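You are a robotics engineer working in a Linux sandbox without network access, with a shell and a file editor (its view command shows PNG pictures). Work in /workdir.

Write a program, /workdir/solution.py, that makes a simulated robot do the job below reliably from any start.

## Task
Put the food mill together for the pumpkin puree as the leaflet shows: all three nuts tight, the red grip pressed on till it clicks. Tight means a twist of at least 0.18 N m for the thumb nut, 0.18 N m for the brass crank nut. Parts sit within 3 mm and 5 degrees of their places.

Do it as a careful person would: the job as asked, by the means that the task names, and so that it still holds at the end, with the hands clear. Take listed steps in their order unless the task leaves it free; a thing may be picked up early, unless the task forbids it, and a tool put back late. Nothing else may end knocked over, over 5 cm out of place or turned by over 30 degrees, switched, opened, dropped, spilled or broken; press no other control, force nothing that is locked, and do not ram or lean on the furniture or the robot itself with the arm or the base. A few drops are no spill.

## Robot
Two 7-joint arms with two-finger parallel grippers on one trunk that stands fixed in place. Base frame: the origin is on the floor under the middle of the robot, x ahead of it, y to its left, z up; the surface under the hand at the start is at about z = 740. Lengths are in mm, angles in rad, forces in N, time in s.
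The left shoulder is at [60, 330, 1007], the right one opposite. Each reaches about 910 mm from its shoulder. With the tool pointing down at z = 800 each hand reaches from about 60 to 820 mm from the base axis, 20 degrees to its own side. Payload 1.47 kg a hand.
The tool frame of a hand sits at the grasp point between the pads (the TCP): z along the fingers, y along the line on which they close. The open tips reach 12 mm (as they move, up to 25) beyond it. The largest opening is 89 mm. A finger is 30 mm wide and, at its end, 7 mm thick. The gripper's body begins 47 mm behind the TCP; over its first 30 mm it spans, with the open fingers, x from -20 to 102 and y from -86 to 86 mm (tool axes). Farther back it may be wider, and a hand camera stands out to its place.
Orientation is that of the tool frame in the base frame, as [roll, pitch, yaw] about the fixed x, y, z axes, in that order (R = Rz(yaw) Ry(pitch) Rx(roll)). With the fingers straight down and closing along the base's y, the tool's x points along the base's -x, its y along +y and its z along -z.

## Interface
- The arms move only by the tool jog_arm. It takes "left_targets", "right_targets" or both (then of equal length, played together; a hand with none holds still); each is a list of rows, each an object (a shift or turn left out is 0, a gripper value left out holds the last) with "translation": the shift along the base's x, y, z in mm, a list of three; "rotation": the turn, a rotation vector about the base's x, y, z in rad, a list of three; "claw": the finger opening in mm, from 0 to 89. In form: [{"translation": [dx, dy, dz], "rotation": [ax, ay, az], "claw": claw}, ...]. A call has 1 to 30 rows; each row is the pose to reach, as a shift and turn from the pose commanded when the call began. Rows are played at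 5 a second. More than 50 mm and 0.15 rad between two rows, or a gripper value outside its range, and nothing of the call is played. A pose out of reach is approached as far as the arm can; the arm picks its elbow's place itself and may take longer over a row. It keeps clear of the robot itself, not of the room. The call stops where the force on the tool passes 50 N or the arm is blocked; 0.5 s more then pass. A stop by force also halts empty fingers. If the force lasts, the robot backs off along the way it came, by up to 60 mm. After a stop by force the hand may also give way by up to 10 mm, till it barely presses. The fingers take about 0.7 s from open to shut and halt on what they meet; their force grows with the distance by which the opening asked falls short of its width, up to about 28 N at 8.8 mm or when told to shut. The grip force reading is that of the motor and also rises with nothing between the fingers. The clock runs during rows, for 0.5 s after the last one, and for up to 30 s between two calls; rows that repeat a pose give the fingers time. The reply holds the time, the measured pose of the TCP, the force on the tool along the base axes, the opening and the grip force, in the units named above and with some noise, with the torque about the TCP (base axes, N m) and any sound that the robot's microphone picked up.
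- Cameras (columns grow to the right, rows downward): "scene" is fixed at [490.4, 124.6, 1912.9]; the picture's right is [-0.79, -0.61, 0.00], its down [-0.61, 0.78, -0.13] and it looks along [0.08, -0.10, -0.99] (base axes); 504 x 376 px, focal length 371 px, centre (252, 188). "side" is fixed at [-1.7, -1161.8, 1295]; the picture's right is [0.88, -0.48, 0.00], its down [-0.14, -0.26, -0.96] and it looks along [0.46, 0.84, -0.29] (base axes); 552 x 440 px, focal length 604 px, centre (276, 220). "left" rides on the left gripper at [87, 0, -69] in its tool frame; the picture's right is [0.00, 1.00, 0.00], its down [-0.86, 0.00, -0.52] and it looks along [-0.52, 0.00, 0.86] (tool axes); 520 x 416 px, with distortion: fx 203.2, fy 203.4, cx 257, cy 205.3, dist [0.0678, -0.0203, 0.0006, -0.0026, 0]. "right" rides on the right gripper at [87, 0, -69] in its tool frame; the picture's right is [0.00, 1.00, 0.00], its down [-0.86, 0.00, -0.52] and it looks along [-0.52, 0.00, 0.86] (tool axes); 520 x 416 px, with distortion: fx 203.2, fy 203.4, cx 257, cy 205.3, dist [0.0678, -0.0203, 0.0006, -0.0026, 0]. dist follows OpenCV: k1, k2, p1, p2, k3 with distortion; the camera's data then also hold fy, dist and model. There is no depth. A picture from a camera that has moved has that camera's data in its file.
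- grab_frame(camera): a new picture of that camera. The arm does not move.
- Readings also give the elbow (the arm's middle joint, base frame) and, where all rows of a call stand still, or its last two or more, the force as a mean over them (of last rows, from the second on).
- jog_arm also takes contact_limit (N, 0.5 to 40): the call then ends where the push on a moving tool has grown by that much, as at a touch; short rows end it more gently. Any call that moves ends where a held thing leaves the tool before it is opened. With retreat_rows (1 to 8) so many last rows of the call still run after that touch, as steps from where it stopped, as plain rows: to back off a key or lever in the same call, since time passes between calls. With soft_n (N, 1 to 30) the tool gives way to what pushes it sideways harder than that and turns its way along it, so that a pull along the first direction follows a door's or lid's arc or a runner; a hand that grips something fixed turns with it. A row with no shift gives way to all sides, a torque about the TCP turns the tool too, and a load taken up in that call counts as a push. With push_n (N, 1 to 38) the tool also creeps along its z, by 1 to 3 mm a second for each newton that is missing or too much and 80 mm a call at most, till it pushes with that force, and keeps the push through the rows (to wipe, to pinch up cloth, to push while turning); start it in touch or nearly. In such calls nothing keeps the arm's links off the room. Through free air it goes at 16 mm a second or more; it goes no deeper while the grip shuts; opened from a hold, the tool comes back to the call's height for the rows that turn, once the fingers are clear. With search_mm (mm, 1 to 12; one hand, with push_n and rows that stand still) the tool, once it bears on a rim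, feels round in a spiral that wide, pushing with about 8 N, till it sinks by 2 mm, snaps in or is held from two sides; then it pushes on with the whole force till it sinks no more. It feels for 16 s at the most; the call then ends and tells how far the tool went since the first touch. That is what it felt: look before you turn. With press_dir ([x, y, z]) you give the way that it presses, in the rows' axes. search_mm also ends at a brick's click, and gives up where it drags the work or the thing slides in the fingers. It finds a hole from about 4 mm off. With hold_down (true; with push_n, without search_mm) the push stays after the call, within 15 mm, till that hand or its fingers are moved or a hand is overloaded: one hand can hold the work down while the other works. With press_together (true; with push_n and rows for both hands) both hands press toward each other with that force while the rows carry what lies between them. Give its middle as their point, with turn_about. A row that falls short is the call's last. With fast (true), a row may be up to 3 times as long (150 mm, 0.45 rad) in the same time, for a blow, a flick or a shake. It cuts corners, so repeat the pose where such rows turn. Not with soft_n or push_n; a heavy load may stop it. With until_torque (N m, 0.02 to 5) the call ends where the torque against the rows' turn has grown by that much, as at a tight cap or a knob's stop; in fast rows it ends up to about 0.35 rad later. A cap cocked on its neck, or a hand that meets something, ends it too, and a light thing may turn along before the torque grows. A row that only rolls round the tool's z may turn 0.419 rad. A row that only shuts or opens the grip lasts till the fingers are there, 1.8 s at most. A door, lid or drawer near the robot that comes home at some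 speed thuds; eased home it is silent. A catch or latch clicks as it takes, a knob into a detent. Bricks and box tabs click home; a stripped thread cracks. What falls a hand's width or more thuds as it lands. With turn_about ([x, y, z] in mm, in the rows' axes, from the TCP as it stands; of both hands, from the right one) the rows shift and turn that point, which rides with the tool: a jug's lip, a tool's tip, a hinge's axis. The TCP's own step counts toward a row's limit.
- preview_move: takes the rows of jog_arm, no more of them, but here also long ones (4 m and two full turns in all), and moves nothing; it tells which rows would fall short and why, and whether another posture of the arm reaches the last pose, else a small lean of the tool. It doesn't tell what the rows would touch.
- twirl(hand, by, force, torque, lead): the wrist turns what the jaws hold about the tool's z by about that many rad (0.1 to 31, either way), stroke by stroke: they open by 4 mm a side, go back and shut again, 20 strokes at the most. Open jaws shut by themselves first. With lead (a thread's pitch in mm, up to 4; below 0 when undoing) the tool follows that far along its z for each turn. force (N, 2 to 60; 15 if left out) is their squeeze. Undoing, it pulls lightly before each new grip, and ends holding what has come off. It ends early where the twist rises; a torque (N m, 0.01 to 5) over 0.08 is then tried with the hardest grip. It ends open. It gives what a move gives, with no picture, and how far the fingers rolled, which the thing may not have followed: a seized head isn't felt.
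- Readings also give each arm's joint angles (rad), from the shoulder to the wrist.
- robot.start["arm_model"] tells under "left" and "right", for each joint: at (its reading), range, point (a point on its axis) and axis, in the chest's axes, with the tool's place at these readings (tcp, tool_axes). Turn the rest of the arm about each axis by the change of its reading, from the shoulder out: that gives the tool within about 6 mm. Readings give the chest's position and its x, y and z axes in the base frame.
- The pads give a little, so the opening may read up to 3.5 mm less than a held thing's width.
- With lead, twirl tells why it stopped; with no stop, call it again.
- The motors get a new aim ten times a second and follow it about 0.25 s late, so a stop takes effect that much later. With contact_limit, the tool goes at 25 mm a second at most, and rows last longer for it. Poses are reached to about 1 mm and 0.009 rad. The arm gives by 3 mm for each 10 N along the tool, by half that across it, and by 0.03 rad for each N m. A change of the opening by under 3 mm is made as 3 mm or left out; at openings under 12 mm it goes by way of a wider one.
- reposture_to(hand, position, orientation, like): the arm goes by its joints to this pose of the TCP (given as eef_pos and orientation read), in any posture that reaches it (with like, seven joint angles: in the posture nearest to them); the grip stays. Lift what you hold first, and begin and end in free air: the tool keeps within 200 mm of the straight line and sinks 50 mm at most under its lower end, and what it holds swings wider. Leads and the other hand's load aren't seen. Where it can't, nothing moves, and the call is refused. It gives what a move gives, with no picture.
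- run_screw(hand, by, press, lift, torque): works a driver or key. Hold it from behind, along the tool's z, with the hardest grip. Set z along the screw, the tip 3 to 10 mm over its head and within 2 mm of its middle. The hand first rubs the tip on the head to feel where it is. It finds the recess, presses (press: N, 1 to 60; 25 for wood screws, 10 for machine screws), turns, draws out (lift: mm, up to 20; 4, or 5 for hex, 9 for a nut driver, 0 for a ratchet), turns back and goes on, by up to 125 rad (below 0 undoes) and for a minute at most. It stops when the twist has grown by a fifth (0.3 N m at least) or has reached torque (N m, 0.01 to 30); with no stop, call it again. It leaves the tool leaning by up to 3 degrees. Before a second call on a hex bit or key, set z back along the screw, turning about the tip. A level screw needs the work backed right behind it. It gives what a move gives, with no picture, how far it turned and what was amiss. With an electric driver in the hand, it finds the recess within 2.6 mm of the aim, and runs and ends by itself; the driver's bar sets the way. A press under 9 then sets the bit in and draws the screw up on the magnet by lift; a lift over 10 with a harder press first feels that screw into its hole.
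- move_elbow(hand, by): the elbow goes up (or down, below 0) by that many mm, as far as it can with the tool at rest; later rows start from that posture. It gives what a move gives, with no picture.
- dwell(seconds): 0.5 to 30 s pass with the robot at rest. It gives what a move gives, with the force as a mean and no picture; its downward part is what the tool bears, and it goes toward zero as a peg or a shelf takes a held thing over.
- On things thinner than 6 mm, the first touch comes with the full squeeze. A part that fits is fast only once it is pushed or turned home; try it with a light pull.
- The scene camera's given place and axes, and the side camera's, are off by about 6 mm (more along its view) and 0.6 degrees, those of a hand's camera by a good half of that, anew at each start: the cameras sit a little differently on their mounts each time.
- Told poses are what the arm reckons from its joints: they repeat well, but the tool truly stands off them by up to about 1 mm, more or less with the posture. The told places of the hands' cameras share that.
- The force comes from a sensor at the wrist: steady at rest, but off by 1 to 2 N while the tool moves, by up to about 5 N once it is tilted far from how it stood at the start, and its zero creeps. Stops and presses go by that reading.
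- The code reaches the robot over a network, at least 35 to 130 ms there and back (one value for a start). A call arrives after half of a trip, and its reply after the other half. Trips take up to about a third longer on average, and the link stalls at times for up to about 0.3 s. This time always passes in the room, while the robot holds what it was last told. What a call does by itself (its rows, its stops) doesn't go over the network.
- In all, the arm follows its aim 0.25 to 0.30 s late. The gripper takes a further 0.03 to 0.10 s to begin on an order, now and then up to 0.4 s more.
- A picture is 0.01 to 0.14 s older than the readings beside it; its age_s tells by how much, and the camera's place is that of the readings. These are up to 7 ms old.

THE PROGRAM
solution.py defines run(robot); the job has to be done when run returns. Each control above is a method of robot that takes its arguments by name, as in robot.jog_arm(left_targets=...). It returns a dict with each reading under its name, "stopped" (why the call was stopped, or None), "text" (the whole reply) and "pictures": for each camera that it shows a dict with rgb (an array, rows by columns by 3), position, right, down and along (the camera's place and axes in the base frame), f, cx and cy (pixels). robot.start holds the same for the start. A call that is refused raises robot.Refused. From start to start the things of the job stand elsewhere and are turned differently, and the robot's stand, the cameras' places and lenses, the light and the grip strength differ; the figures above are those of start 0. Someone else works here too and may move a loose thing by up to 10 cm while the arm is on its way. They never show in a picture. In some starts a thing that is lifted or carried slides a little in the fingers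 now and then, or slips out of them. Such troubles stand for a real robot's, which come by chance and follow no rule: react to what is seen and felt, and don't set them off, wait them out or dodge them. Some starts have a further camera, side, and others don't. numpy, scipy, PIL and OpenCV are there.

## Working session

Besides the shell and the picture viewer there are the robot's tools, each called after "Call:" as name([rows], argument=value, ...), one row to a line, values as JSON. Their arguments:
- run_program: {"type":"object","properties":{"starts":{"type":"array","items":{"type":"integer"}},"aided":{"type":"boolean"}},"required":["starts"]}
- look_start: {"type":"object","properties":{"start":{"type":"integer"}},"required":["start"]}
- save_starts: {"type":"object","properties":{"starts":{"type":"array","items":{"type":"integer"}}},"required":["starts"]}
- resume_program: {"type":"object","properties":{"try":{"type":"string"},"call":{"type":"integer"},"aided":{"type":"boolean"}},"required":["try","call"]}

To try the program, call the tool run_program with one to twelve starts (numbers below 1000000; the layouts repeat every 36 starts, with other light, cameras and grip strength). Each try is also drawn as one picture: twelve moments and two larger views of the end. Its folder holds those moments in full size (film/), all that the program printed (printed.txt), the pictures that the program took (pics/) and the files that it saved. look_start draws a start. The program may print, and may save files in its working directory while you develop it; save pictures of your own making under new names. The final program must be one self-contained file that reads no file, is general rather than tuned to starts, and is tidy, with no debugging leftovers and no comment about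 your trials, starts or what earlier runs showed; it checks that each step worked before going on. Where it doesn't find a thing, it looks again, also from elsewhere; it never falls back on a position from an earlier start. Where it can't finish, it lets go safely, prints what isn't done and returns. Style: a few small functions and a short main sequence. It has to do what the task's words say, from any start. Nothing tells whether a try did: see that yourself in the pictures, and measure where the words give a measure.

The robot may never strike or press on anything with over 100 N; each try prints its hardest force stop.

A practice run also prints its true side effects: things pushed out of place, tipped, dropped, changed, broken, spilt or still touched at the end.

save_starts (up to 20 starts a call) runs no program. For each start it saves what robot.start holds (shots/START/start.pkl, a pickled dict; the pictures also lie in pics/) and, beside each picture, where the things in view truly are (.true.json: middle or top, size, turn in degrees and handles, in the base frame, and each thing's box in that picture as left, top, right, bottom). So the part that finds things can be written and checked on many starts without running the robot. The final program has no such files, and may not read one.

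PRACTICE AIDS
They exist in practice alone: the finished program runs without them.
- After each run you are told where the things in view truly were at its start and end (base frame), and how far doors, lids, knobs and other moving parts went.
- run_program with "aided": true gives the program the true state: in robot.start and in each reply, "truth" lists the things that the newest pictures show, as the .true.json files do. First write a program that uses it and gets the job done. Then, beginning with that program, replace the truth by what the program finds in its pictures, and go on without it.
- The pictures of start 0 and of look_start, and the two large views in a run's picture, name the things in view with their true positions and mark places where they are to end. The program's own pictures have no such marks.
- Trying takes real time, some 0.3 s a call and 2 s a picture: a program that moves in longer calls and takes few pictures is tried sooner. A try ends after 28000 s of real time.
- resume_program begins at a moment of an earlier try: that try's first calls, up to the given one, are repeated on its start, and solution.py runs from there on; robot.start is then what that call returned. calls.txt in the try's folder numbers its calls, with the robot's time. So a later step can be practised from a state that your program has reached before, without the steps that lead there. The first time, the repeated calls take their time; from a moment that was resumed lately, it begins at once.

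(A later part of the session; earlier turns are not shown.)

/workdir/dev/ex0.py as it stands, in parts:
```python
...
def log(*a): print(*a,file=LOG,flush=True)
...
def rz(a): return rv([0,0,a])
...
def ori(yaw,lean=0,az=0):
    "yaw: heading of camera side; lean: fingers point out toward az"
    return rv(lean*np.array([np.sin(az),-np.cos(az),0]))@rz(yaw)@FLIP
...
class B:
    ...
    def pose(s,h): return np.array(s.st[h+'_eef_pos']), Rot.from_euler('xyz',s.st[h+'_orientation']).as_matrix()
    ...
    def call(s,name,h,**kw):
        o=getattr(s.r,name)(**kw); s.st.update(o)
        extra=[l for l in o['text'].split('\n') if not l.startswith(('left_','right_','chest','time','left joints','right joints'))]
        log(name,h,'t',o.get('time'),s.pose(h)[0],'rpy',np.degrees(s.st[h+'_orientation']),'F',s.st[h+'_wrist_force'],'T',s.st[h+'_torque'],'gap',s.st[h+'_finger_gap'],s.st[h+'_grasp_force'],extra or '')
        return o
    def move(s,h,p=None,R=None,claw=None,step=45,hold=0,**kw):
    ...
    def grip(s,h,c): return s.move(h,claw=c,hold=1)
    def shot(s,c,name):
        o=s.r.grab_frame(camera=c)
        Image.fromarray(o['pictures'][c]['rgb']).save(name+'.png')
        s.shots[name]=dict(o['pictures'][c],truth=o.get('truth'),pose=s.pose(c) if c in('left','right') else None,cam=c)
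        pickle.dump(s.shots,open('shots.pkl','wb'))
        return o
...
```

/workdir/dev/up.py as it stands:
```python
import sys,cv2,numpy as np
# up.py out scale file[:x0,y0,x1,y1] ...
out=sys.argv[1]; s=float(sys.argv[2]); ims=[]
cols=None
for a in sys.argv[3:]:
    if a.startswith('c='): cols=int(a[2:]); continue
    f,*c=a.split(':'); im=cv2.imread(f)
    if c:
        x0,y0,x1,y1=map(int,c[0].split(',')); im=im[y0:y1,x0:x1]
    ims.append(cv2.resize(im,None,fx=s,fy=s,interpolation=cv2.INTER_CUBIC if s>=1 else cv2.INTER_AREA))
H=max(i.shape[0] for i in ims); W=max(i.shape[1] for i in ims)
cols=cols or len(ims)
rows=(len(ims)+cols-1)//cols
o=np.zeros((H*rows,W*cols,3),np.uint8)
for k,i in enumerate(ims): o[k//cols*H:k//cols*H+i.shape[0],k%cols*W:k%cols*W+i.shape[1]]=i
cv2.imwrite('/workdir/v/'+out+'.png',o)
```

View /workdir/v/a.png

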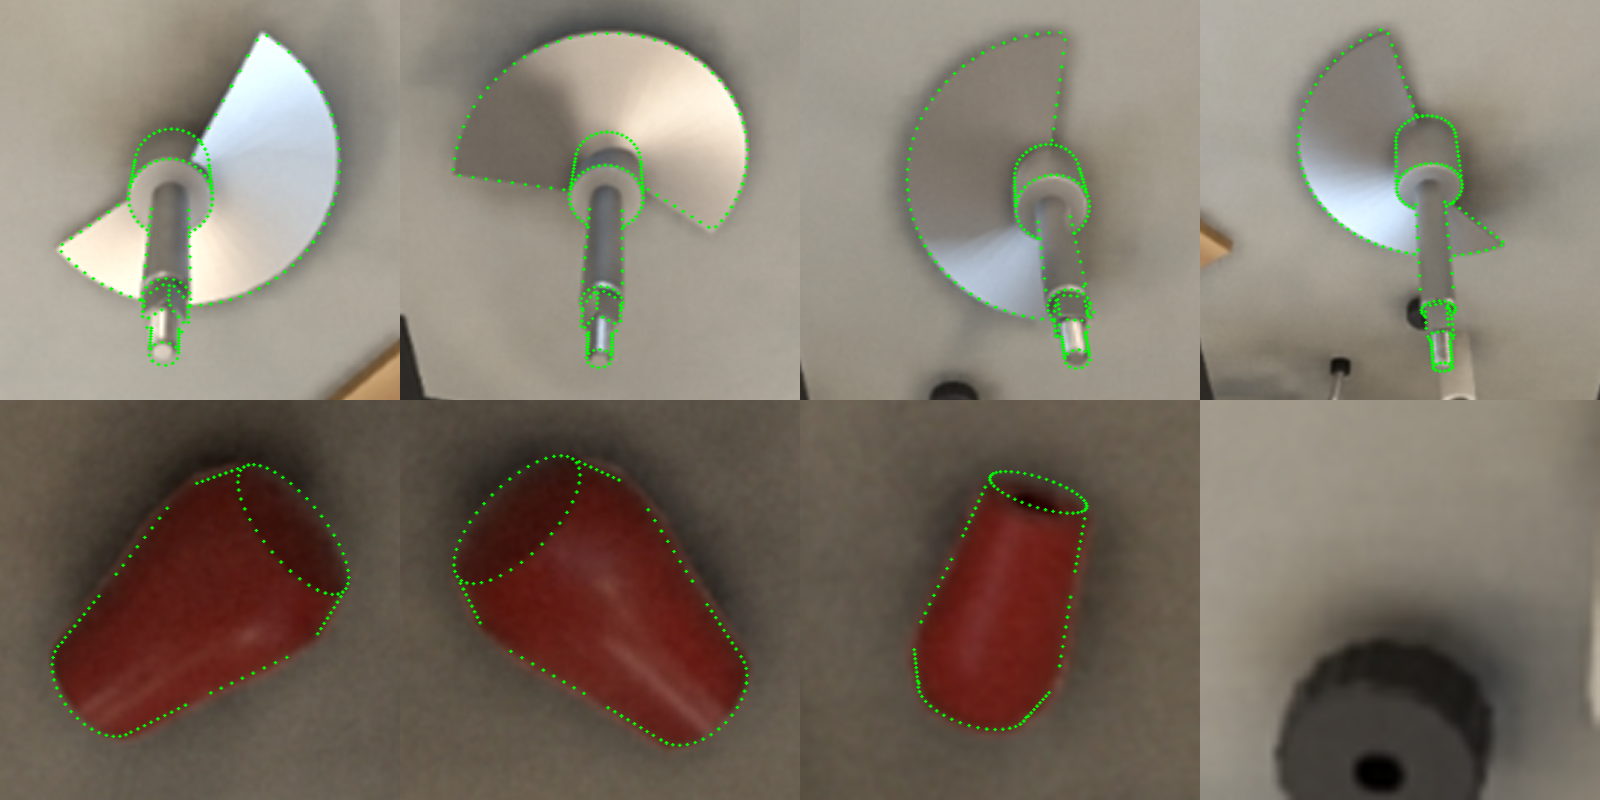

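```bash
cd /workdir; cat > dev/ex1.py <<'E'
BX,BY=615.5,-60.0
def pick(b,h,p,yaw,op,cl=0,up=980):
    b.move(h,[*b.cmd[h][0][:2],up]); b.move(h,[p[0],p[1],up],ori(yaw),claw=op)
    b.move(h,[p[0],p[1],p[2]+40]); b.move(h,p,contact_limit=8); b.grip(h,cl)
    b.move(h,[p[0],p[1],up])
def put(b,h,p,yaw,name,above=30,up=980,lim=5):
    b.move(h,[p[0],p[1],up],ori(yaw)); b.move(h,[p[0],p[1],p[2]+above],hold=2); b.shot(h,name+'_a')
    b.move(h,[p[0],p[1],p[2]-3],contact_limit=lim,step=3); log('   expected z',p[2]); b.call('dwell',h,seconds=.5); b.shot(h,name+'_b')
def free(b,h,op,name):
    b.grip(h,op); b.move(h,[*b.cmd[h][0][:2],980],hold=1); o=b.shot(h,name+'_c')
    log(name,[(t['name'],t['centre'],t['yaw'],t['tilt']) for t in o['truth'] if abs(t['centre'][0]-BX)<60 and abs(t['centre'][1]-BY)<120])
def park(b,h): b.move(h,[380,330 if h=='left' else -330,1000],ori(-1.2 if h=='left' else 1.2))
E
cat dev/ex0.py dev/ex1.py > solution.py; cat >> solution.py <<'E'
def run(robot):
    b=B(robot); park(b,'right')
    h='left'
    pick(b,h,[525.1,181,749+24.7],0,40)
    put(b,h,[BX,BY,749+33+24.7],0,'disc'); free(b,h,35,'disc'); park(b,h)
    h='right'
    pick(b,h,[354.5,-200.6,740+85],np.radians(-108+90),40)
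    put(b,h,[BX,BY,776+85],np.radians(-90+90),'pad'); free(b,h,35,'pad')
    pick(b,h,[434.8,-40.6,740+47+8],0,45)
    put(b,h,[BX,BY,806+47+8],0,'sle',above=90); free(b,h,40,'sle'); park(b,h)
    h='left'
    a=np.radians(3); c=np.array([705.5,361,0])-30*np.array([np.cos(a),np.sin(a),0])
    pick(b,h,[c[0],c[1],753+24.7],a,50,up=950)
    put(b,h,[BX,BY+30,851+24.7],-np.pi/2,'bar',above=40); free(b,h,45,'bar'); park(b,h)
E
```

```text
(no output)
```

Call:
run_program(starts=[36], aided=true)

```text
start 36: the program ran to its end; ended at 110 s after 66 calls; force stops 0; side effects: none; picture: runs/007_start36/film.png
truly, at the start (base frame, mm): food mill bowl middle [627.0, -35.0, 806.0], turned -90.0 degrees; sieve disc middle [525.0, 180.0, 750.0], turned -105.0 degrees; mill paddle middle [367.0, -205.0, 794.0], turned -109.0 degrees; bearing sleeve middle [433.0, -41.0, 763.0], turned 40.0 degrees; cross bar middle [705.0, 360.0, 758.0], turned 3.0 degrees; mill crank middle [639.0, 169.0, 752.0], turned 95.0 degrees; thumb nut middle [716.0, -316.0, 755.0], turned -76.0 degrees; thumb nut middle [423.0, -93.0, 747.0], turned -55.0 degrees; brass crank nut middle [588.0, -327.0, 755.0], turned -39.0 degrees; crank grip middle [747.0, 209.0, 753.0], turned -154.0 degrees; mill parts board middle [598.0, -275.0, 750.0], turned -92.0 degrees; clear panel cover middle [605.0, -445.0, 768.0], turned 0.0 degrees
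truly, at the end (base frame, mm): food mill bowl middle [627.0, -35.0, 806.0], turned -90.0 degrees; sieve disc middle [615.0, -60.0, 784.0], turned -105.0 degrees; mill paddle middle [629.0, -60.0, 830.0], turned -90.0 degrees; bearing sleeve middle [614.0, -61.0, 830.0], turned 27.0 degrees; cross bar middle [615.0, -62.0, 875.0], turned -90.0 degrees; mill crank middle [639.0, 169.0, 752.0], turned 95.0 degrees; thumb nut middle [716.0, -316.0, 755.0], turned -76.0 degrees; thumb nut middle [423.0, -93.0, 747.0], turned -55.0 degrees; brass crank nut middle [588.0, -327.0, 755.0], turned -39.0 degrees; crank grip middle [748.0, 207.0, 753.0], turned -100.0 degrees; mill parts board middle [598.0, -275.0, 750.0], turned -92.0 degrees; clear panel cover middle [605.0, -445.0, 768.0], turned 0.0 degrees; ribbed rest middle [707.0, 343.0, 747.0], turned -89.0 degrees
```

```bash
cd /workdir/runs/007_start36; grep -nE "\['|expected|dwell|^[a-z]+ \[" log.txt | sed 's/the commanded pose is now the measured one//' | cut -c1-330; grep -B1 -A1 "gap [1-2]" log.txt | grep -A1 -B1 "t 4[0-9]\|t 8[0-9]" | cut -c1-150 | head; python3 ../../dev/up.py a 1.1 c=4 {disc,pad,sle,bar}_{a,b}.png:60,60,460,400
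```

```text
12:   expected z 806.7
13:dwell left t 27.1 [616.3 -60.2 806.5] rpy [179.9   0.    0.1] F [0.2, -0.3, 3.3] T [0.06, 0.04, 0.02] gap 18.1 26.1 
16:disc [('food mill bowl', [627.0, -35.0, 806.0], -90.0, 0), ('sieve disc', [616.0, -61.0, 784.0], -105.0, 0)]
27:   expected z 861
28:dwell right t 54.5 [615.8 -60.1 861.6] rpy [-179.9   -0.1    0.1] F [0.4, 0.3, -0.2] T [-0.02, 0.01, -0.01] gap 12.0 25.8 
31:pad [('food mill bowl', [627.0, -35.0, 806.0], -90.0, 0), ('sieve disc', [615.0, -60.0, 784.0], -105.0, 0), ('mill paddle', [629.0, -60.0, 830.0], -90.0, 0)]
42:   expected z 861
43:dwell right t 78.9 [614.9 -60.  861.5] rpy [179.9   0.    0.1] F [-0.4, -0.2, 0.1] T [0.04, -0.05, -0.02] gap 20.9 25.8 
46:sle [('food mill bowl', [627.0, -35.0, 806.0], -90.0, 0), ('sieve disc', [615.0, -60.0, 784.0], -105.0, 0), ('mill paddle', [629.0, -60.0, 830.0], -90.0, 0), ('bearing sleeve', [614.0, -61.0, 830.0], 27.0, 0)]
57:   expected z 875.7
58:dwell left t 103.9 [616.  -30.6 897.6] rpy [-179.6   -0.2  -89.8] F [-0.1, 0.2, -0.3] T [-0.07, 0.01, -0.02] gap 28.0 26.1 
61:bar [('food mill bowl', [627.0, -35.0, 806.0], -90.0, 0), ('sieve disc', [615.0, -60.0, 784.0], -105.0, 0), ('mill paddle', [629.0, -60.0, 830.0], -90.0, 0), ('bearing sleeve', [614.0, -61.0, 830.0], 27.0, 0), ('cross bar', [615.0, -62.0, 875.0], -90.0, 0)]
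--
jog_arm right t 42.0 [ 354.5 -200.1  825. ] rpy [-180.     0.   -18.2] F [0.0, -0.1, 0.0] T [0.02, 0.0, -0.02] gap 40.0 0.1 
jog_arm right t 43.4 [ 354.6 -200.1  825.1] rpy [-180.     0.   -18.2] F [0.1, 0.2, -0.1] T [0.02, 0.0, -0.02] gap 12.0 26.0 
jog_arm right t 44.8 [ 354.  -201.1  979.6] rpy [-180.     0.1  -18.2] F [0.0, 0.0, -1.3] T [-0.01, 0.0, -0.02] gap 12.0 25.8 
jog_arm right t 47.6 [615.8 -60.4 981.2] rpy [-179.9    0.     0.1] F [-0.1, -0.1, -1.6] T [0.01, 0.01, -0.03] gap 12.0 26.1 
jog_arm right t 49.8 [615.4 -59.4 891. ] rpy [-179.9    0.     0.1] F [-0.1, 0.0, -1.6] T [0.01, 0.0, -0.01] gap 12.0 25.6 
jog_arm right t 53.4 [616.6 -59.3 861.6] rpy [-179.9    0.     0.1] F [0.0, 0.1, 0.0] T [-0.03, -0.01, -0.01] gap 12.0 25.6 ["stopped in row 12 (right
--
dwell right t 78.9 [614.9 -60.  861.5] rpy [179.9   0.    0.1] F [-0.4, -0.2, 0.1] T [0.04, -0.05, -0.02] gap 20.9 25.8 
jog_arm right t 80.3 [615.  -60.  861.6] rpy [179.9   0.    0.1] F [-0.3, -0.2, 0.1] T [0.04, -0.04, -0.02] gap 40.0 0.1 
```

View /workdir/v/a.png

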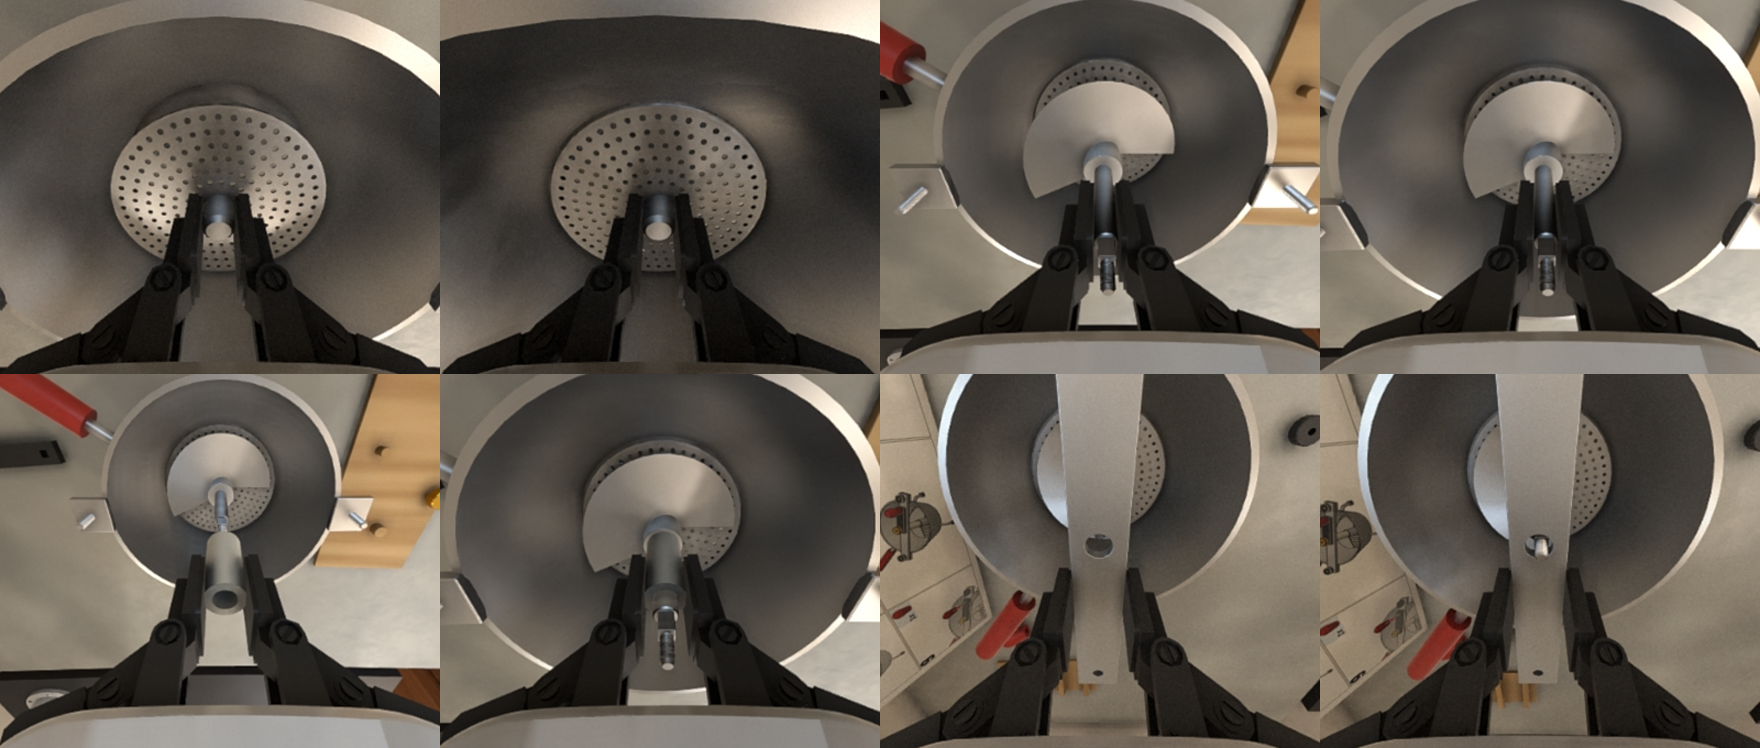

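```bash
cd /workdir/runs/007_start36; sed -n '11p;26p;49,58p' log.txt | cut -c1-420; tail -8 calls.txt | tr '\n' ';'; python3 ../../dev/up.py a 1.2 c=3 bar_c.png film/11*.png
```

```text
jog_arm left t 26.0 [616.3 -60.2 806.5] rpy [179.9   0.    0.1] F [-0.2, -0.1, 2.7] T [0.16, 0.02, -0.01] gap 18.1 26.0 
jog_arm right t 53.4 [616.6 -59.3 861.6] rpy [-179.9    0.     0.1] F [0.0, 0.1, 0.0] T [-0.03, -0.01, -0.01] gap 12.0 25.6 ["stopped in row 12 (right hand): the force on the tool changed by as much as was asked; the commanded pose now lies on the row's line, as far along as the tool got"]
jog_arm left t 89.0 [675.2 359.5 949.1] rpy [-179.6    0.     3.2] F [-0.1, 0.1, -0.2] T [0.0, -0.01, 0.0] gap 50.0 0.0 
jog_arm left t 90.3 [675.  359.2 817. ] rpy [-179.7    0.     3. ] F [-0.1, 0.1, -0.2] T [0.0, 0.0, -0.01] gap 50.0 0.0 
jog_arm left t 92.5 [675.7 359.2 778.2] rpy [-179.7   -0.1    3. ] F [0.0, 0.1, 0.1] T [-0.01, -0.02, 0.01] gap 50.0 0.0 
jog_arm left t 94.0 [676.7 358.9 780.5] rpy [-179.9   -0.3    3. ] F [0.8, -0.7, 3.2] T [0.1, -0.12, -0.03] gap 28.0 25.7 
jog_arm left t 95.5 [675.8 359.3 950.7] rpy [180.    0.    3.1] F [-0.4, -0.1, -0.7] T [0.01, -0.03, 0.0] gap 28.0 26.2 
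jog_arm left t 98.6 [616.1 -29.8 980.4] rpy [-179.7    0.1  -89.8] F [-0.3, 0.4, -0.8] T [-0.01, -0.05, -0.01] gap 28.0 26.1 
jog_arm left t 100.0 [615.  -30.  915.7] rpy [-179.7    0.   -89.7] F [-0.1, -0.2, -1.0] T [0.06, -0.01, 0.0] gap 28.0 25.6 
jog_arm left t 102.8 [615.9 -30.6 897.6] rpy [-179.6   -0.1  -89.7] F [-0.4, -0.5, -0.2] T [-0.04, -0.07, 0.01] gap 28.0 26.0 ["stopped in row 9 (left hand): the force on the tool changed by as much as was asked; the commanded pose now lies on the row's line, as far along as the tool got"]
   expected z 875.7
dwell left t 103.9 [616.  -30.6 897.6] rpy [-179.6   -0.2  -89.8] F [-0.1, 0.2, -0.3] T [-0.07, 0.01, -0.02] gap 28.0 26.1 
59 100.1 s grab_frame;60 102.8 s jog_arm;61 103.9 s dwell;62 104.0 s grab_frame;63 105.4 s jog_arm;64 106.8 s jog_arm;65 106.9 s grab_frame;66 109.9 s jog_arm;
```

View /workdir/v/a.png

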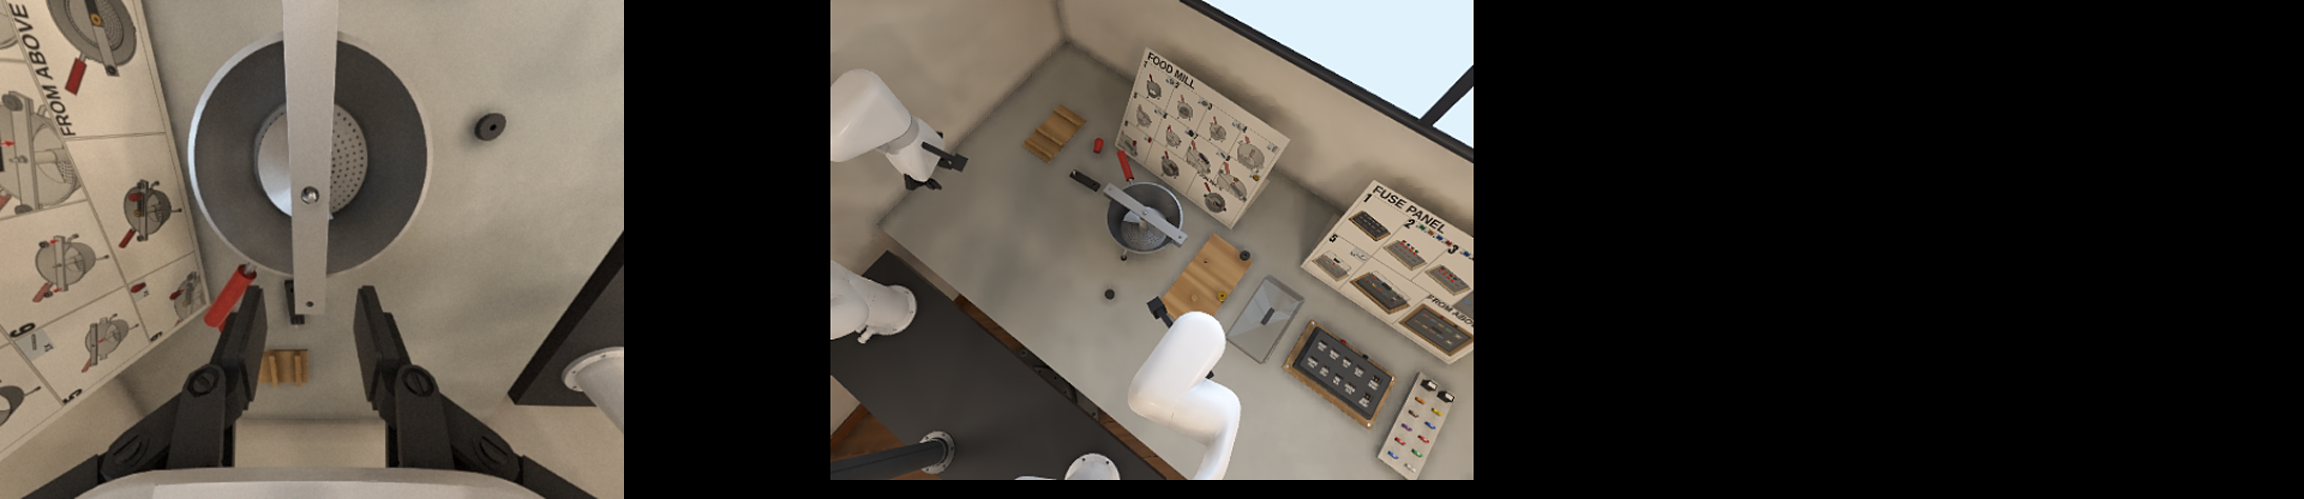

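```bash
cd /workdir; sed -i 's/if not l.startswith((/if l and not l.startswith((/; s/extra or ..)/[e[:260] for e in extra] or "")/' dev/ex0.py; cat dev/ex0.py dev/ex1.py > solution.py; cat >> solution.py <<'E'
def run(robot):
    b=B(robot)
    h='left'
    b.move(h,hold=2,push_n=8,search_mm=4); b.shot(h,'bar_d')
    b.move(h,b.cmd[h][0]-[0,0,25],contact_limit=5,step=3)
    free(b,h,45,'bar'); park(b,h)
    h='right'
    for nm,p,s in [('n1',[424.3,-92.3,743+24.7],[BX,BY+106]),('n2',[717.5,-316.5,751+24.7],[BX,BY-106])]:
        pick(b,h,p,0.5,45,up=950)
        put(b,h,[*s,859+3+24.7],0.5,nm,above=30,up=950)
        for k in range(3):
            o=b.call('twirl',h,hand=h,by=15,force=20,torque=0.25,lead=0.8); log(o.keys() if k==0 and nm=='n1' else '')
            b.cmd[h]=b.pose(h)
            log([t for t in b.shot(h,nm+'_t%d'%k)['truth'] if t['name']=='thumb nut' and t['centre'][2]>800])
        free(b,h,45,nm)
E
```

```text
(no output)
```

Call:
resume_program(try="007_start36", call=61, aided=true)

```text
start 36: the program ran to its end; ended at 342 s after 49 calls; force stops 0; side effects: none; picture: runs/008_start36/film.png
truly, at the start (base frame, mm): food mill bowl middle [627.0, -35.0, 806.0], turned -90.0 degrees; sieve disc middle [525.0, 180.0, 750.0], turned -105.0 degrees; mill paddle middle [367.0, -205.0, 794.0], turned -109.0 degrees; bearing sleeve middle [433.0, -41.0, 763.0], turned 40.0 degrees; cross bar middle [705.0, 360.0, 758.0], turned 3.0 degrees; mill crank middle [639.0, 169.0, 752.0], turned 95.0 degrees; thumb nut middle [716.0, -316.0, 755.0], turned -76.0 degrees; thumb nut middle [423.0, -93.0, 747.0], turned -55.0 degrees; brass crank nut middle [588.0, -327.0, 755.0], turned -39.0 degrees; crank grip middle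 [747.0, 209.0, 753.0], turned -154.0 degrees; mill parts board middle [598.0, -275.0, 750.0], turned -92.0 degrees; clear panel cover middle [605.0, -445.0, 768.0], turned 0.0 degrees
truly, at the end (base frame, mm): food mill bowl middle [625.0, -34.0, 806.0], turned -89.0 degrees; sieve disc middle [613.0, -59.0, 784.0], turned -104.0 degrees; mill paddle middle [627.0, -60.0, 830.0], turned -89.0 degrees; bearing sleeve middle [612.0, -60.0, 830.0], turned 27.0 degrees; cross bar middle [613.0, -60.0, 857.0], turned -89.0 degrees; mill crank middle [639.0, 169.0, 752.0], turned 95.0 degrees; thumb nut middle [726.0, -162.0, 752.0], turned 1.0 degrees; thumb nut middle [612.0, 47.0, 867.0], turned -78.0 degrees; brass crank nut middle [588.0, -327.0, 755.0], turned -39.0 degrees; crank grip middle [748.0, 207.0, 753.0], turned -100.0 degrees; mill parts board middle [598.0, -275.0, 750.0], turned -92.0 degrees; leaflet middle [867.0, -41.0, 873.0], turned -93.0 degrees; clear panel cover middle [605.0, -445.0, 768.0], turned 0.0 degrees; ribbed rest middle [707.0, 343.0, 747.0], turned -89.0 degrees
```

```bash
cd /workdir/runs/008_start36; grep -nE "\[['\"]|expected|dwell|twirl|^[a-z0-9]* ?\[" log.txt | cut -c1-560; sed -n '1,2p' log.txt | cut -c1-140; grep -E "gap 2[0-9]" log.txt | cut -c1-130 | sed -n '3,5p;9,14p'
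```

```text
1:jog_arm left t 108.2 [616.4 -28.9 887.9] rpy [180.   -0.8 -89.9] F [-0.3, 0.0, -0.8] T [0.01, -0.03, 0.0] gap 28.0 26.0 ['the left tool went since the first touch: [0.4, 1.6, -9.6]', 'stopped in row 3 (left hand): it sank and bears again, or is held from two sides; the commanded pose is now the measured one']
2:jog_arm left t 109.7 [616.4 -28.9 887.8] rpy [180.   -0.9 -89.9] F [-0.3, 0.4, 0.2] T [0.0, -0.02, -0.01] gap 28.0 26.1 ["stopped in row 3 (left hand): the force on the tool changed by as much as was asked; the commanded pose now lies on the row's line, as far along as the tool got"]
5:bar [('food mill bowl', [627.0, -35.0, 806.0], -90.0, 0), ('sieve disc', [615.0, -60.0, 784.0], -105.0, 0), ('mill paddle', [629.0, -60.0, 830.0], -90.0, 0), ('bearing sleeve', [614.0, -61.0, 830.0], 27.0, 0), ('cross bar', [615.0, -61.0, 857.0], -90.0, 0)]
15:jog_arm right t 132.8 [615.3  46.4 894.5] rpy [-179.9    0.2   28.8] F [-0.3, 0.1, 0.6] T [-0.03, -0.1, -0.01] gap 25.6 26.6 ["stopped in row 11 (right hand): the force on the tool changed by as much as was asked; the commanded pose now lies on the row's line, as far along as the tool got"]
16:   expected z 886.7
17:dwell right t 133.9 [615.3  46.4 894.5] rpy [-179.9    0.2   28.8] F [-0.3, 0.1, 0.1] T [0.0, -0.1, 0.01] gap 25.6 25.8 
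18:twirl right t 185.1 [614.6  46.  892.4] rpy [ 179.9    0.9 -111.2] F [-0.5, -0.2, -0.1] T [0.04, -0.07, 0.0] gap 38.4 0.0 ['fingers rolled: 14.992', 'strokes: 6']
19:dict_keys(['stopped', 'text', 'time', 'left_eef_pos', 'left_orientation', 'left_wrist_force', 'left_mean force', 'left_torque', 'left_finger_gap', 'left_grasp_force', 'left_joint angles', 'left_elbow', 'right_eef_pos', 'right_orientation', 'right_wrist_force', 'right_mean force', 'right_torque', 'right_finger_gap', 'right_grasp_force', 'right_joint angles', 'right_elbow', 'chest position', 'chest axes', 'fingers rolled', 'strokes', 'truth', 'pictures'])
20:[{'name': 'thumb nut', 'centre': [614.0, 46.0, 871.0], 'size': [26.0, 26.0, 15.0], 'yaw': 168.0, 'tilt': 0, 'foot_top_z': [864.0, 879.0]}]
21:twirl right t 245.6 [613.8  47.1 890.4] rpy [-179.4    0.7  -70.8] F [-0.4, -0.5, -0.1] T [0.09, -0.07, 0.0] gap 38.8 0.1 ['fingers rolled: 14.992', 'strokes: 6']
23:[{'name': 'thumb nut', 'centre': [613.0, 47.0, 869.0], 'size': [26.0, 26.0, 15.0], 'yaw': 35.0, 'tilt': 0, 'foot_top_z': [861.0, 876.0]}]
24:twirl right t 292.5 [614.2  47.8 889.7] rpy [-179.7   -0.3   35.6] F [-0.7, -0.6, -0.2] T [0.09, -0.12, -0.01] gap 37.2 0.2 ['fingers rolled: 8.447', 'strokes: 5', 'stopped: the twist at the wrist rose to the torque asked for']
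26:[{'name': 'thumb nut', 'centre': [613.0, 47.0, 867.0], 'size': [26.0, 26.0, 15.0], 'yaw': -78.0, 'tilt': 0, 'foot_top_z': [860.0, 875.0]}]
29:n1 [('food mill bowl', [625.0, -33.0, 806.0], -90.0, 0), ('sieve disc', [614.0, -59.0, 784.0], -104.0, 0), ('mill paddle', [628.0, -59.0, 830.0], -90.0, 0), ('bearing sleeve', [613.0, -59.0, 830.0], 27.0, 0), ('cross bar', [614.0, -59.0, 857.0], -90.0, 0), ('thumb nut', [613.0, 47.0, 867.0], -78.0, 0)]
38:jog_arm right t 312.8 [ 615.8 -166.6  899.5] rpy [180.   -0.2  28.7] F [-0.7, -0.5, 0.3] T [0.08, -0.08, -0.01] gap 24.8 25.9 ["stopped in row 9 (right hand): the force on the tool changed by as much as was asked; the commanded pose now lies on the row's line, as far along as the tool got"]
39:   expected z 886.7
40:dwell right t 313.9 [ 615.9 -166.6  899.5] rpy [180.   -0.2  28.7] F [-0.6, -0.6, 0.1] T [0.08, -0.09, -0.01] gap 24.8 26.0 
41:twirl right t 333.8 [ 615.1 -166.2  898.2] rpy [180.    0.1   8.4] F [-0.5, -0.2, 0.6] T [0.07, -0.1, -0.01] gap 0.0 19.0 ['heard: thud', 'fingers rolled: 3.491', 'strokes: 2', 'stopped: the grip shut on nothing']
43:[{'name': 'thumb nut', 'centre': [612.0, 47.0, 867.0], 'size': [26.0, 26.0, 15.0], 'yaw': -78.0, 'tilt': 0, 'foot_top_z': [860.0, 875.0]}]
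44:twirl right t 336.2 [ 615.3 -166.1  898.2] rpy [180.    0.    8.4] F [-0.5, -0.3, -0.4] T [0.05, -0.09, -0.02] gap 0.0 18.8 ['fingers rolled: 0.0', 'strokes: 0', 'stopped: the jaws are shut, and hold nothing']
46:[{'name': 'thumb nut', 'centre': [612.0, 47.0, 867.0], 'size': [26.0, 26.0, 15.0], 'yaw': -78.0, 'tilt': 0, 'foot_top_z': [860.0, 875.0]}]
47:twirl right t 338.5 [ 615.3 -166.1  898.2] rpy [180.    0.    8.4] F [-0.5, -0.3, -0.4] T [0.05, -0.08, -0.01] gap 0.0 18.3 ['fingers rolled: 0.0', 'strokes: 0', 'stopped: the jaws are shut, and hold nothing']
49:[{'name': 'thumb nut', 'centre': [612.0, 47.0, 867.0], 'size': [26.0, 26.0, 15.0], 'yaw': -78.0, 'tilt': 0, 'foot_top_z': [860.0, 875.0]}]
52:n2 [('food mill bowl', [625.0, -34.0, 806.0], -89.0, 0), ('sieve disc', [613.0, -59.0, 784.0], -104.0, 0), ('mill paddle', [627.0, -60.0, 830.0], -89.0, 0), ('bearing sleeve', [612.0, -60.0, 830.0], 27.0, 0), ('cross bar', [613.0, -60.0, 857.0], -89.0, 0), ('thumb nut', [612.0, 47.0, 867.0], -78.0, 0)]
jog_arm left t 108.2 [616.4 -28.9 887.9] rpy [180.   -0.8 -89.9] F [-0.3, 0.0, -0.8] T [0.01, -0.03, 0.0] gap 28.0 26.0 ['the left tool went
jog_arm left t 109.7 [616.4 -28.9 887.8] rpy [180.   -0.9 -89.9] F [-0.3, 0.4, 0.2] T [0.0, -0.02, -0.01] gap 28.0 26.1 ["stopped in row 3 (
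jog_arm right t 124.9 [423.9 -92.3 768.3] rpy [179.9  -0.2  29. ] F [-2.8, 0.4, 1.2] T [0.05, -0.36, 0.14] gap 25.6 24.9 
jog_arm right t 126.6 [424.3 -92.9 949.5] rpy [-179.8    0.3   28.7] F [-0.4, -0.1, -0.4] T [0.02, -0.05, -0.01] gap 25.6 25.9 
jog_arm right t 128.5 [615.7  46.1 949.5] rpy [-179.8    0.3   28.8] F [-0.3, -0.2, -0.6] T [0.02, -0.04, -0.02] gap 25.6 25.9 
jog_arm right t 304.1 [ 717.8 -316.6  775.3] rpy [179.9  -0.1  28.7] F [-0.3, -0.4, -0.3] T [0.07, -0.06, -0.01] gap 25.2 26.1 
jog_arm right t 306.4 [ 717.6 -316.9  949.1] rpy [179.9  -0.1  28.7] F [-0.5, -0.4, -0.4] T [0.08, -0.09, -0.01] gap 25.2 25.7 
jog_arm right t 308.1 [ 615.1 -166.5  949. ] rpy [180.   -0.2  28.7] F [-0.6, -0.2, -0.4] T [0.05, -0.1, -0.01] gap 25.2 26.1 
jog_arm right t 310.1 [ 615.6 -166.6  916.5] rpy [180.   -0.2  28.7] F [-0.4, -0.6, -0.6] T [0.11, -0.07, -0.02] gap 25.2 25.6 
jog_arm right t 312.8 [ 615.8 -166.6  899.5] rpy [180.   -0.2  28.7] F [-0.7, -0.5, 0.3] T [0.08, -0.08, -0.01] gap 24.8 25.9 ["st
dwell right t 313.9 [ 615.9 -166.6  899.5] rpy [180.   -0.2  28.7] F [-0.6, -0.6, 0.1] T [0.08, -0.09, -0.01] gap 24.8 26.0 
```

```bash
cd /workdir; tail -2 runs/008_start36/calls.txt; cat dev/ex0.py dev/ex1.py > solution.py; cat >> solution.py <<'E'
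BX,BY=614,-59.3
def seat(b,h,z):
    if b.pose(h)[0][2]>z+1.5:
        b.move(h,hold=2,push_n=6,search_mm=4); log('searched')
def run(robot):
    b=B(robot); park(b,'right')
    h='left'
    a=np.radians(95); u=np.array([np.cos(a),np.sin(a)]); c=np.array([642.7,138])+33*u
    pick(b,h,[*c,742+24.7],a-np.pi,45,up=950)
    a=np.radians(-89); u=np.array([np.cos(a),np.sin(a)]); c=np.array([BX,BY])+33*u
    b.move(h,[600,0,950],ori(-1.5))
    b.move(h,[*c,950],ori(1.0))
    put(b,h,[*c,864+2+24.7],a+np.pi,'cra',above=35,up=950); seat(b,h,864+2+24.7)
    free(b,h,40,'cra'); park(b,h)
    h='right'
    pick(b,h,[589.7,-327.6,751+24.7],0.5,45,up=960)
    put(b,h,[BX,BY,874+3+24.7],0.5,'bra',above=30,up=960); seat(b,h,880+3+24.7)
    for k in range(3):
        o=b.call('twirl',h,hand=h,by=12,force=20,torque=0.25,lead=1.0)
        b.cmd[h]=b.pose(h)
        log([(t['name'],t['centre'],t['yaw']) for t in b.shot(h,'bra_t%d'%k)['truth'] if t['centre'][2]>800])
    free(b,h,45,'bra')
E
```

```text
109 341.4 s jog_arm
110 341.6 s grab_frame
```

Call:
resume_program(try="008_start36", call=110, aided=true)

```text
start 36: the program ran to its end; ended at 539 s after 40 calls; force stops 0; side effects: none; picture: runs/009_start36/film.png
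truly, at the start (base frame, mm): food mill bowl middle [627.0, -35.0, 806.0], turned -90.0 degrees; sieve disc middle [525.0, 180.0, 750.0], turned -105.0 degrees; mill paddle middle [367.0, -205.0, 794.0], turned -109.0 degrees; bearing sleeve middle [433.0, -41.0, 763.0], turned 40.0 degrees; cross bar middle [705.0, 360.0, 758.0], turned 3.0 degrees; mill crank middle [639.0, 169.0, 752.0], turned 95.0 degrees; thumb nut middle [716.0, -316.0, 755.0], turned -76.0 degrees; thumb nut middle [423.0, -93.0, 747.0], turned -55.0 degrees; brass crank nut middle [588.0, -327.0, 755.0], turned -39.0 degrees; crank grip middle [747.0, 209.0, 753.0], turned -154.0 degrees; mill parts board middle [598.0, -275.0, 750.0], turned -92.0 degrees; clear panel cover middle [605.0, -445.0, 768.0], turned 0.0 degrees
truly, at the end (base frame, mm): food mill bowl middle [625.0, -33.0, 806.0], turned -89.0 degrees; sieve disc middle [613.0, -60.0, 784.0], turned -106.0 degrees; mill paddle middle [618.0, -46.0, 830.0], turned -21.0 degrees; bearing sleeve middle [613.0, -60.0, 830.0], turned 96.0 degrees; cross bar middle [613.0, -60.0, 857.0], turned -89.0 degrees; mill crank middle [644.0, -72.0, 871.0], turned -20.0 degrees; thumb nut middle [726.0, -162.0, 752.0], turned 1.0 degrees; thumb nut middle [612.0, 47.0, 867.0], turned -78.0 degrees; brass crank nut middle [613.0, -60.0, 886.0], turned 56.0 degrees; crank grip middle [748.0, 207.0, 753.0], turned -100.0 degrees; leaflet middle [867.0, -41.0, 873.0], turned -93.0 degrees; mill parts board middle [598.0, -275.0, 750.0], turned -92.0 degrees; ribbed rest middle [707.0, 343.0, 747.0], turned -89.0 degrees; clear panel cover middle [605.0, -445.0, 768.0], turned 0.0 degrees
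```

```bash
cd /workdir/runs/009_start36; grep -nE "\[['\"(]|expected|twirl" log.txt | sed 's/the commanded pose.*//' | cut -c1-420; python3 ../../dev/up.py a 1.1 c=4 {cra,bra}_{a,b}.png:60,60,460,400 cra_c.png:60,60,460,400 bra_{t0,t2,c}.png:60,60,460,400
```

```text
13:   expected z 890.7
16:jog_arm left t 372.9 [614.  -90.9 952.4] rpy [179.9  -0.1  90.9] F [-0.1, 0.2, 0.0] T [-0.02, -0.02, 0.0] gap 40.0 0.0 ['left hand out of reach, approached as far as the arm can: row 3 (row 3: the arm is stretched; short by 26.0 mm and 0.0 rad)']
17:cra [('food mill bowl', [625.0, -34.0, 806.0], -89.0, 0), ('sieve disc', [613.0, -59.0, 784.0], -104.0, 0), ('mill paddle', [627.0, -60.0, 830.0], -89.0, 0), ('bearing sleeve', [612.0, -60.0, 830.0], 27.0, 0), ('cross bar', [613.0, -60.0, 857.0], -89.0, 0), ('mill crank', [613.0, -92.0, 874.0], -89.0, 2), ('thumb nut', [612.0, 47.0, 867.0], -78.0, 0)]
27:jog_arm right t 397.0 [614.3 -59.7 906.8] rpy [-179.9   -0.2   28.7] F [-0.6, -0.3, 0.0] T [0.05, -0.11, -0.01] gap 23.9 25.8 ["stopped in row 12 (right hand): the force on the tool changed by as much as was asked; 
28:   expected z 901.7
30:twirl right t 438.5 [614.7 -59.8 907. ] rpy [-179.9    0.6 -119. ] F [-0.9, -0.3, -0.1] T [0.05, -0.15, -0.01] gap 36.4 0.1 ['fingers rolled: 12.008', 'strokes: 5']
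31:[('food mill bowl', [625.0, -34.0, 806.0], -89.0), ('mill paddle', [598.0, -55.0, 830.0], 73.0), ('bearing sleeve', [613.0, -59.0, 830.0], -170.0), ('cross bar', [613.0, -60.0, 857.0], -89.0), ('mill crank', [619.0, -27.0, 874.0], 78.0), ('thumb nut', [612.0, 47.0, 867.0], -78.0), ('brass crank nut', [613.0, -59.0, 886.0], -7.0), ('leaflet', [867.0, -41.0, 873.0], -93.0)]
32:twirl right t 487.1 [613.8 -59.  907.4] rpy [-179.1   -0.1  -86.5] F [-1.0, -0.2, 0.0] T [0.03, -0.17, 0.0] gap 36.4 0.0 ['fingers rolled: 12.008', 'strokes: 5']
33:[('food mill bowl', [625.0, -33.0, 806.0], -89.0), ('mill paddle', [623.0, -70.0, 830.0], -140.0), ('bearing sleeve', [613.0, -59.0, 830.0], -24.0), ('cross bar', [613.0, -60.0, 857.0], -89.0), ('mill crank', [587.0, -81.0, 871.0], -140.0), ('thumb nut', [612.0, 47.0, 867.0], -78.0), ('brass crank nut', [613.0, -59.0, 886.0], 25.0), ('leaflet', [867.0, -41.0, 873.0], -93.0)]
34:twirl right t 536.0 [613.9 -59.9 907.2] rpy [-179.5   -1.   -54.9] F [-1.0, -0.4, 0.1] T [0.07, -0.17, -0.02] gap 37.2 0.0 ['fingers rolled: 12.008', 'strokes: 5']
35:[('food mill bowl', [625.0, -33.0, 806.0], -89.0), ('mill paddle', [618.0, -46.0, 830.0], -21.0), ('bearing sleeve', [613.0, -60.0, 830.0], 96.0), ('cross bar', [613.0, -60.0, 857.0], -89.0), ('mill crank', [644.0, -72.0, 871.0], -20.0), ('thumb nut', [612.0, 47.0, 867.0], -78.0), ('brass crank nut', [613.0, -60.0, 886.0], 56.0), ('leaflet', [867.0, -41.0, 873.0], -93.0)]
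38:bra [('food mill bowl', [625.0, -33.0, 806.0], -89.0, 0), ('sieve disc', [613.0, -60.0, 784.0], -106.0, 0), ('mill paddle', [618.0, -46.0, 830.0], -21.0, 0), ('bearing sleeve', [613.0, -60.0, 830.0], 96.0, 0), ('cross bar', [613.0, -60.0, 857.0], -89.0, 0), ('mill crank', [644.0, -72.0, 871.0], -20.0, 10), ('thumb nut', [612.0, 47.0, 867.0], -78.0, 0), ('brass crank nut', [613.0, -60.0, 886.0], 56.0, 0)]
```

View /workdir/v/a.png

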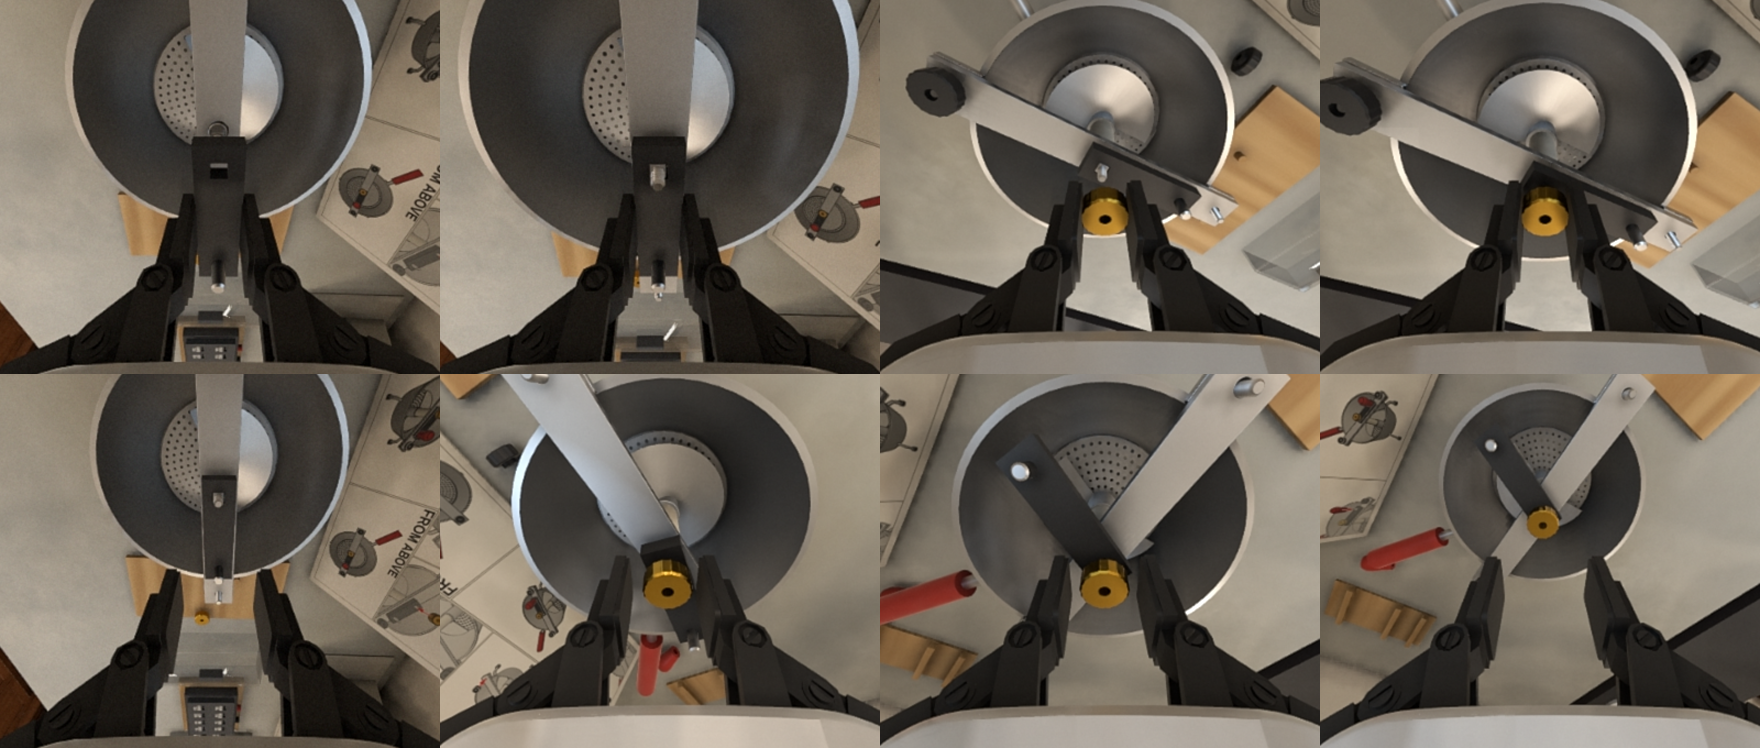

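```bash
cd /workdir; grep -n twirl runs/009_start36/calls.txt; sed -i "s/log(name,h,'t',o.get('time')/log(name,h,'w%d'%(time.time()-T0),'t',o.get('time')/; s/^LOG=/T0=time.time()\nLOG=/" dev/ex0.py;  cat dev/ex0.py dev/ex1.py > solution.py; cat >> solution.py <<'E'
BX,BY=613.8,-59.5
def tr(b,h,nm):
    log([(t['name'],t['centre'],t['yaw'],t['tilt']) for t in b.shot(h,nm)['truth'] if t['centre'][2]>800 and t['name']!='leaflet'])
def roll(b,h,a,step,dz=0,**kw):
    n=int(abs(a)/step)+1
    rows=[dict(translation=[0,0,dz*(i+1)/n],rotation=[0,0,a*(i+1)/n]) for i in range(n)]
    o=b.call('jog_arm',h,**{h+'_targets':rows},**kw)
    p,R=b.cmd[h]; b.cmd[h]=(p+[0,0,dz],rz(a)@R)
    if o['stopped']: b.cmd[h]=(p,b.pose(h)[1])
    return o
def run(robot):
    b=B(robot); h='right'
    b.grip(h,40); b.move(h,[BX,BY,960])
    az=np.radians(60); R=ori(az,np.radians(78),az); pin=np.array([614.5,-125.5,893])
    b.move(h,pin-R[:,2]*90+[0,0,50],R,claw=30); b.move(h,pin-R[:,2]*60); b.shot(h,'hold_a')
    b.move(h,pin-R[:,2]*14,contact_limit=5); b.grip(h,0); log(b.st['right_joint angles']); tr(b,h,'hold_b')
    h='left'; z=906.8
    b.move(h,[560,60,960],ori(2.2),claw=38); b.move(h,[BX,BY,950]); b.move(h,[BX,BY,z],contact_limit=5); b.shot('side','side')
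    o=robot.preview_move(left_targets=[dict(rotation=[0,0,-.3*(i+1)]) for i in range(18)]); log(o['text'])
    for k in range(14):
        b.grip(h,20)
        o=roll(b,h,-2.7,.4,dz=-.43,until_torque=.06)
        if k%3==0: tr(b,h,'s%d'%k)
        if o['stopped']: break
        b.grip(h,36); roll(b,h,2.7,.4)
    b.grip(h,36); b.move(h,R=ori(2.0)); b.grip(h,0)
    for k in range(25):
        b.move(h,R=rz(-.06)@b.cmd[h][1],hold=2)
        if abs(b.st['left_torque'][2])>.33: break
    tr(b,h,'tight'); b.grip(h,40); b.move(h,[BX,BY,950]); park(b,h)
    h='right'; b.grip(h,30); b.move(h,pin-R[:,2]*80); tr(b,h,'end'); park(b,h)
E
```

```text
81:81 185.1 s twirl
83:83 245.6 s twirl
85:85 292.5 s twirl
102:102 333.8 s twirl
104:104 336.2 s twirl
106:106 338.5 s twirl
142:142 438.5 s twirl
144:144 487.1 s twirl
146:146 536.0 s twirl
```

Call:
resume_program(try="009_start36", call=141, aided=true)

```text
start 36: the program ran to its end; ended at 565 s after 111 calls; force stops 0; side effects: none; picture: runs/010_start36/film.png
truly, at the start (base frame, mm): food mill bowl middle [627.0, -35.0, 806.0], turned -90.0 degrees; sieve disc middle [525.0, 180.0, 750.0], turned -105.0 degrees; mill paddle middle [367.0, -205.0, 794.0], turned -109.0 degrees; bearing sleeve middle [433.0, -41.0, 763.0], turned 40.0 degrees; cross bar middle [705.0, 360.0, 758.0], turned 3.0 degrees; mill crank middle [639.0, 169.0, 752.0], turned 95.0 degrees; thumb nut middle [716.0, -316.0, 755.0], turned -76.0 degrees; thumb nut middle [423.0, -93.0, 747.0], turned -55.0 degrees; brass crank nut middle [588.0, -327.0, 755.0], turned -39.0 degrees; crank grip middle [747.0, 209.0, 753.0], turned -154.0 degrees; mill parts board middle [598.0, -275.0, 750.0], turned -92.0 degrees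; clear panel cover middle [605.0, -445.0, 768.0], turned 0.0 degrees
truly, at the end (base frame, mm): food mill bowl middle [625.0, -33.0, 806.0], turned -89.0 degrees; sieve disc middle [614.0, -58.0, 784.0], turned -104.0 degrees; mill paddle middle [628.0, -61.0, 830.0], turned -99.0 degrees; bearing sleeve middle [614.0, -59.0, 830.0], turned 18.0 degrees; cross bar middle [613.0, -60.0, 857.0], turned -89.0 degrees; mill crank middle [614.0, -92.0, 875.0], turned -90.0 degrees; thumb nut middle [726.0, -162.0, 752.0], turned 1.0 degrees; thumb nut middle [612.0, 47.0, 867.0], turned -78.0 degrees; brass crank nut middle [614.0, -60.0, 881.0], turned -85.0 degrees; crank grip middle [748.0, 207.0, 753.0], turned -100.0 degrees; mill parts board middle [598.0, -275.0, 750.0], turned -92.0 degrees; clear panel cover middle [605.0, -445.0, 768.0], turned 0.0 degrees; ribbed rest middle [707.0, 343.0, 747.0], turned -89.0 degrees
```

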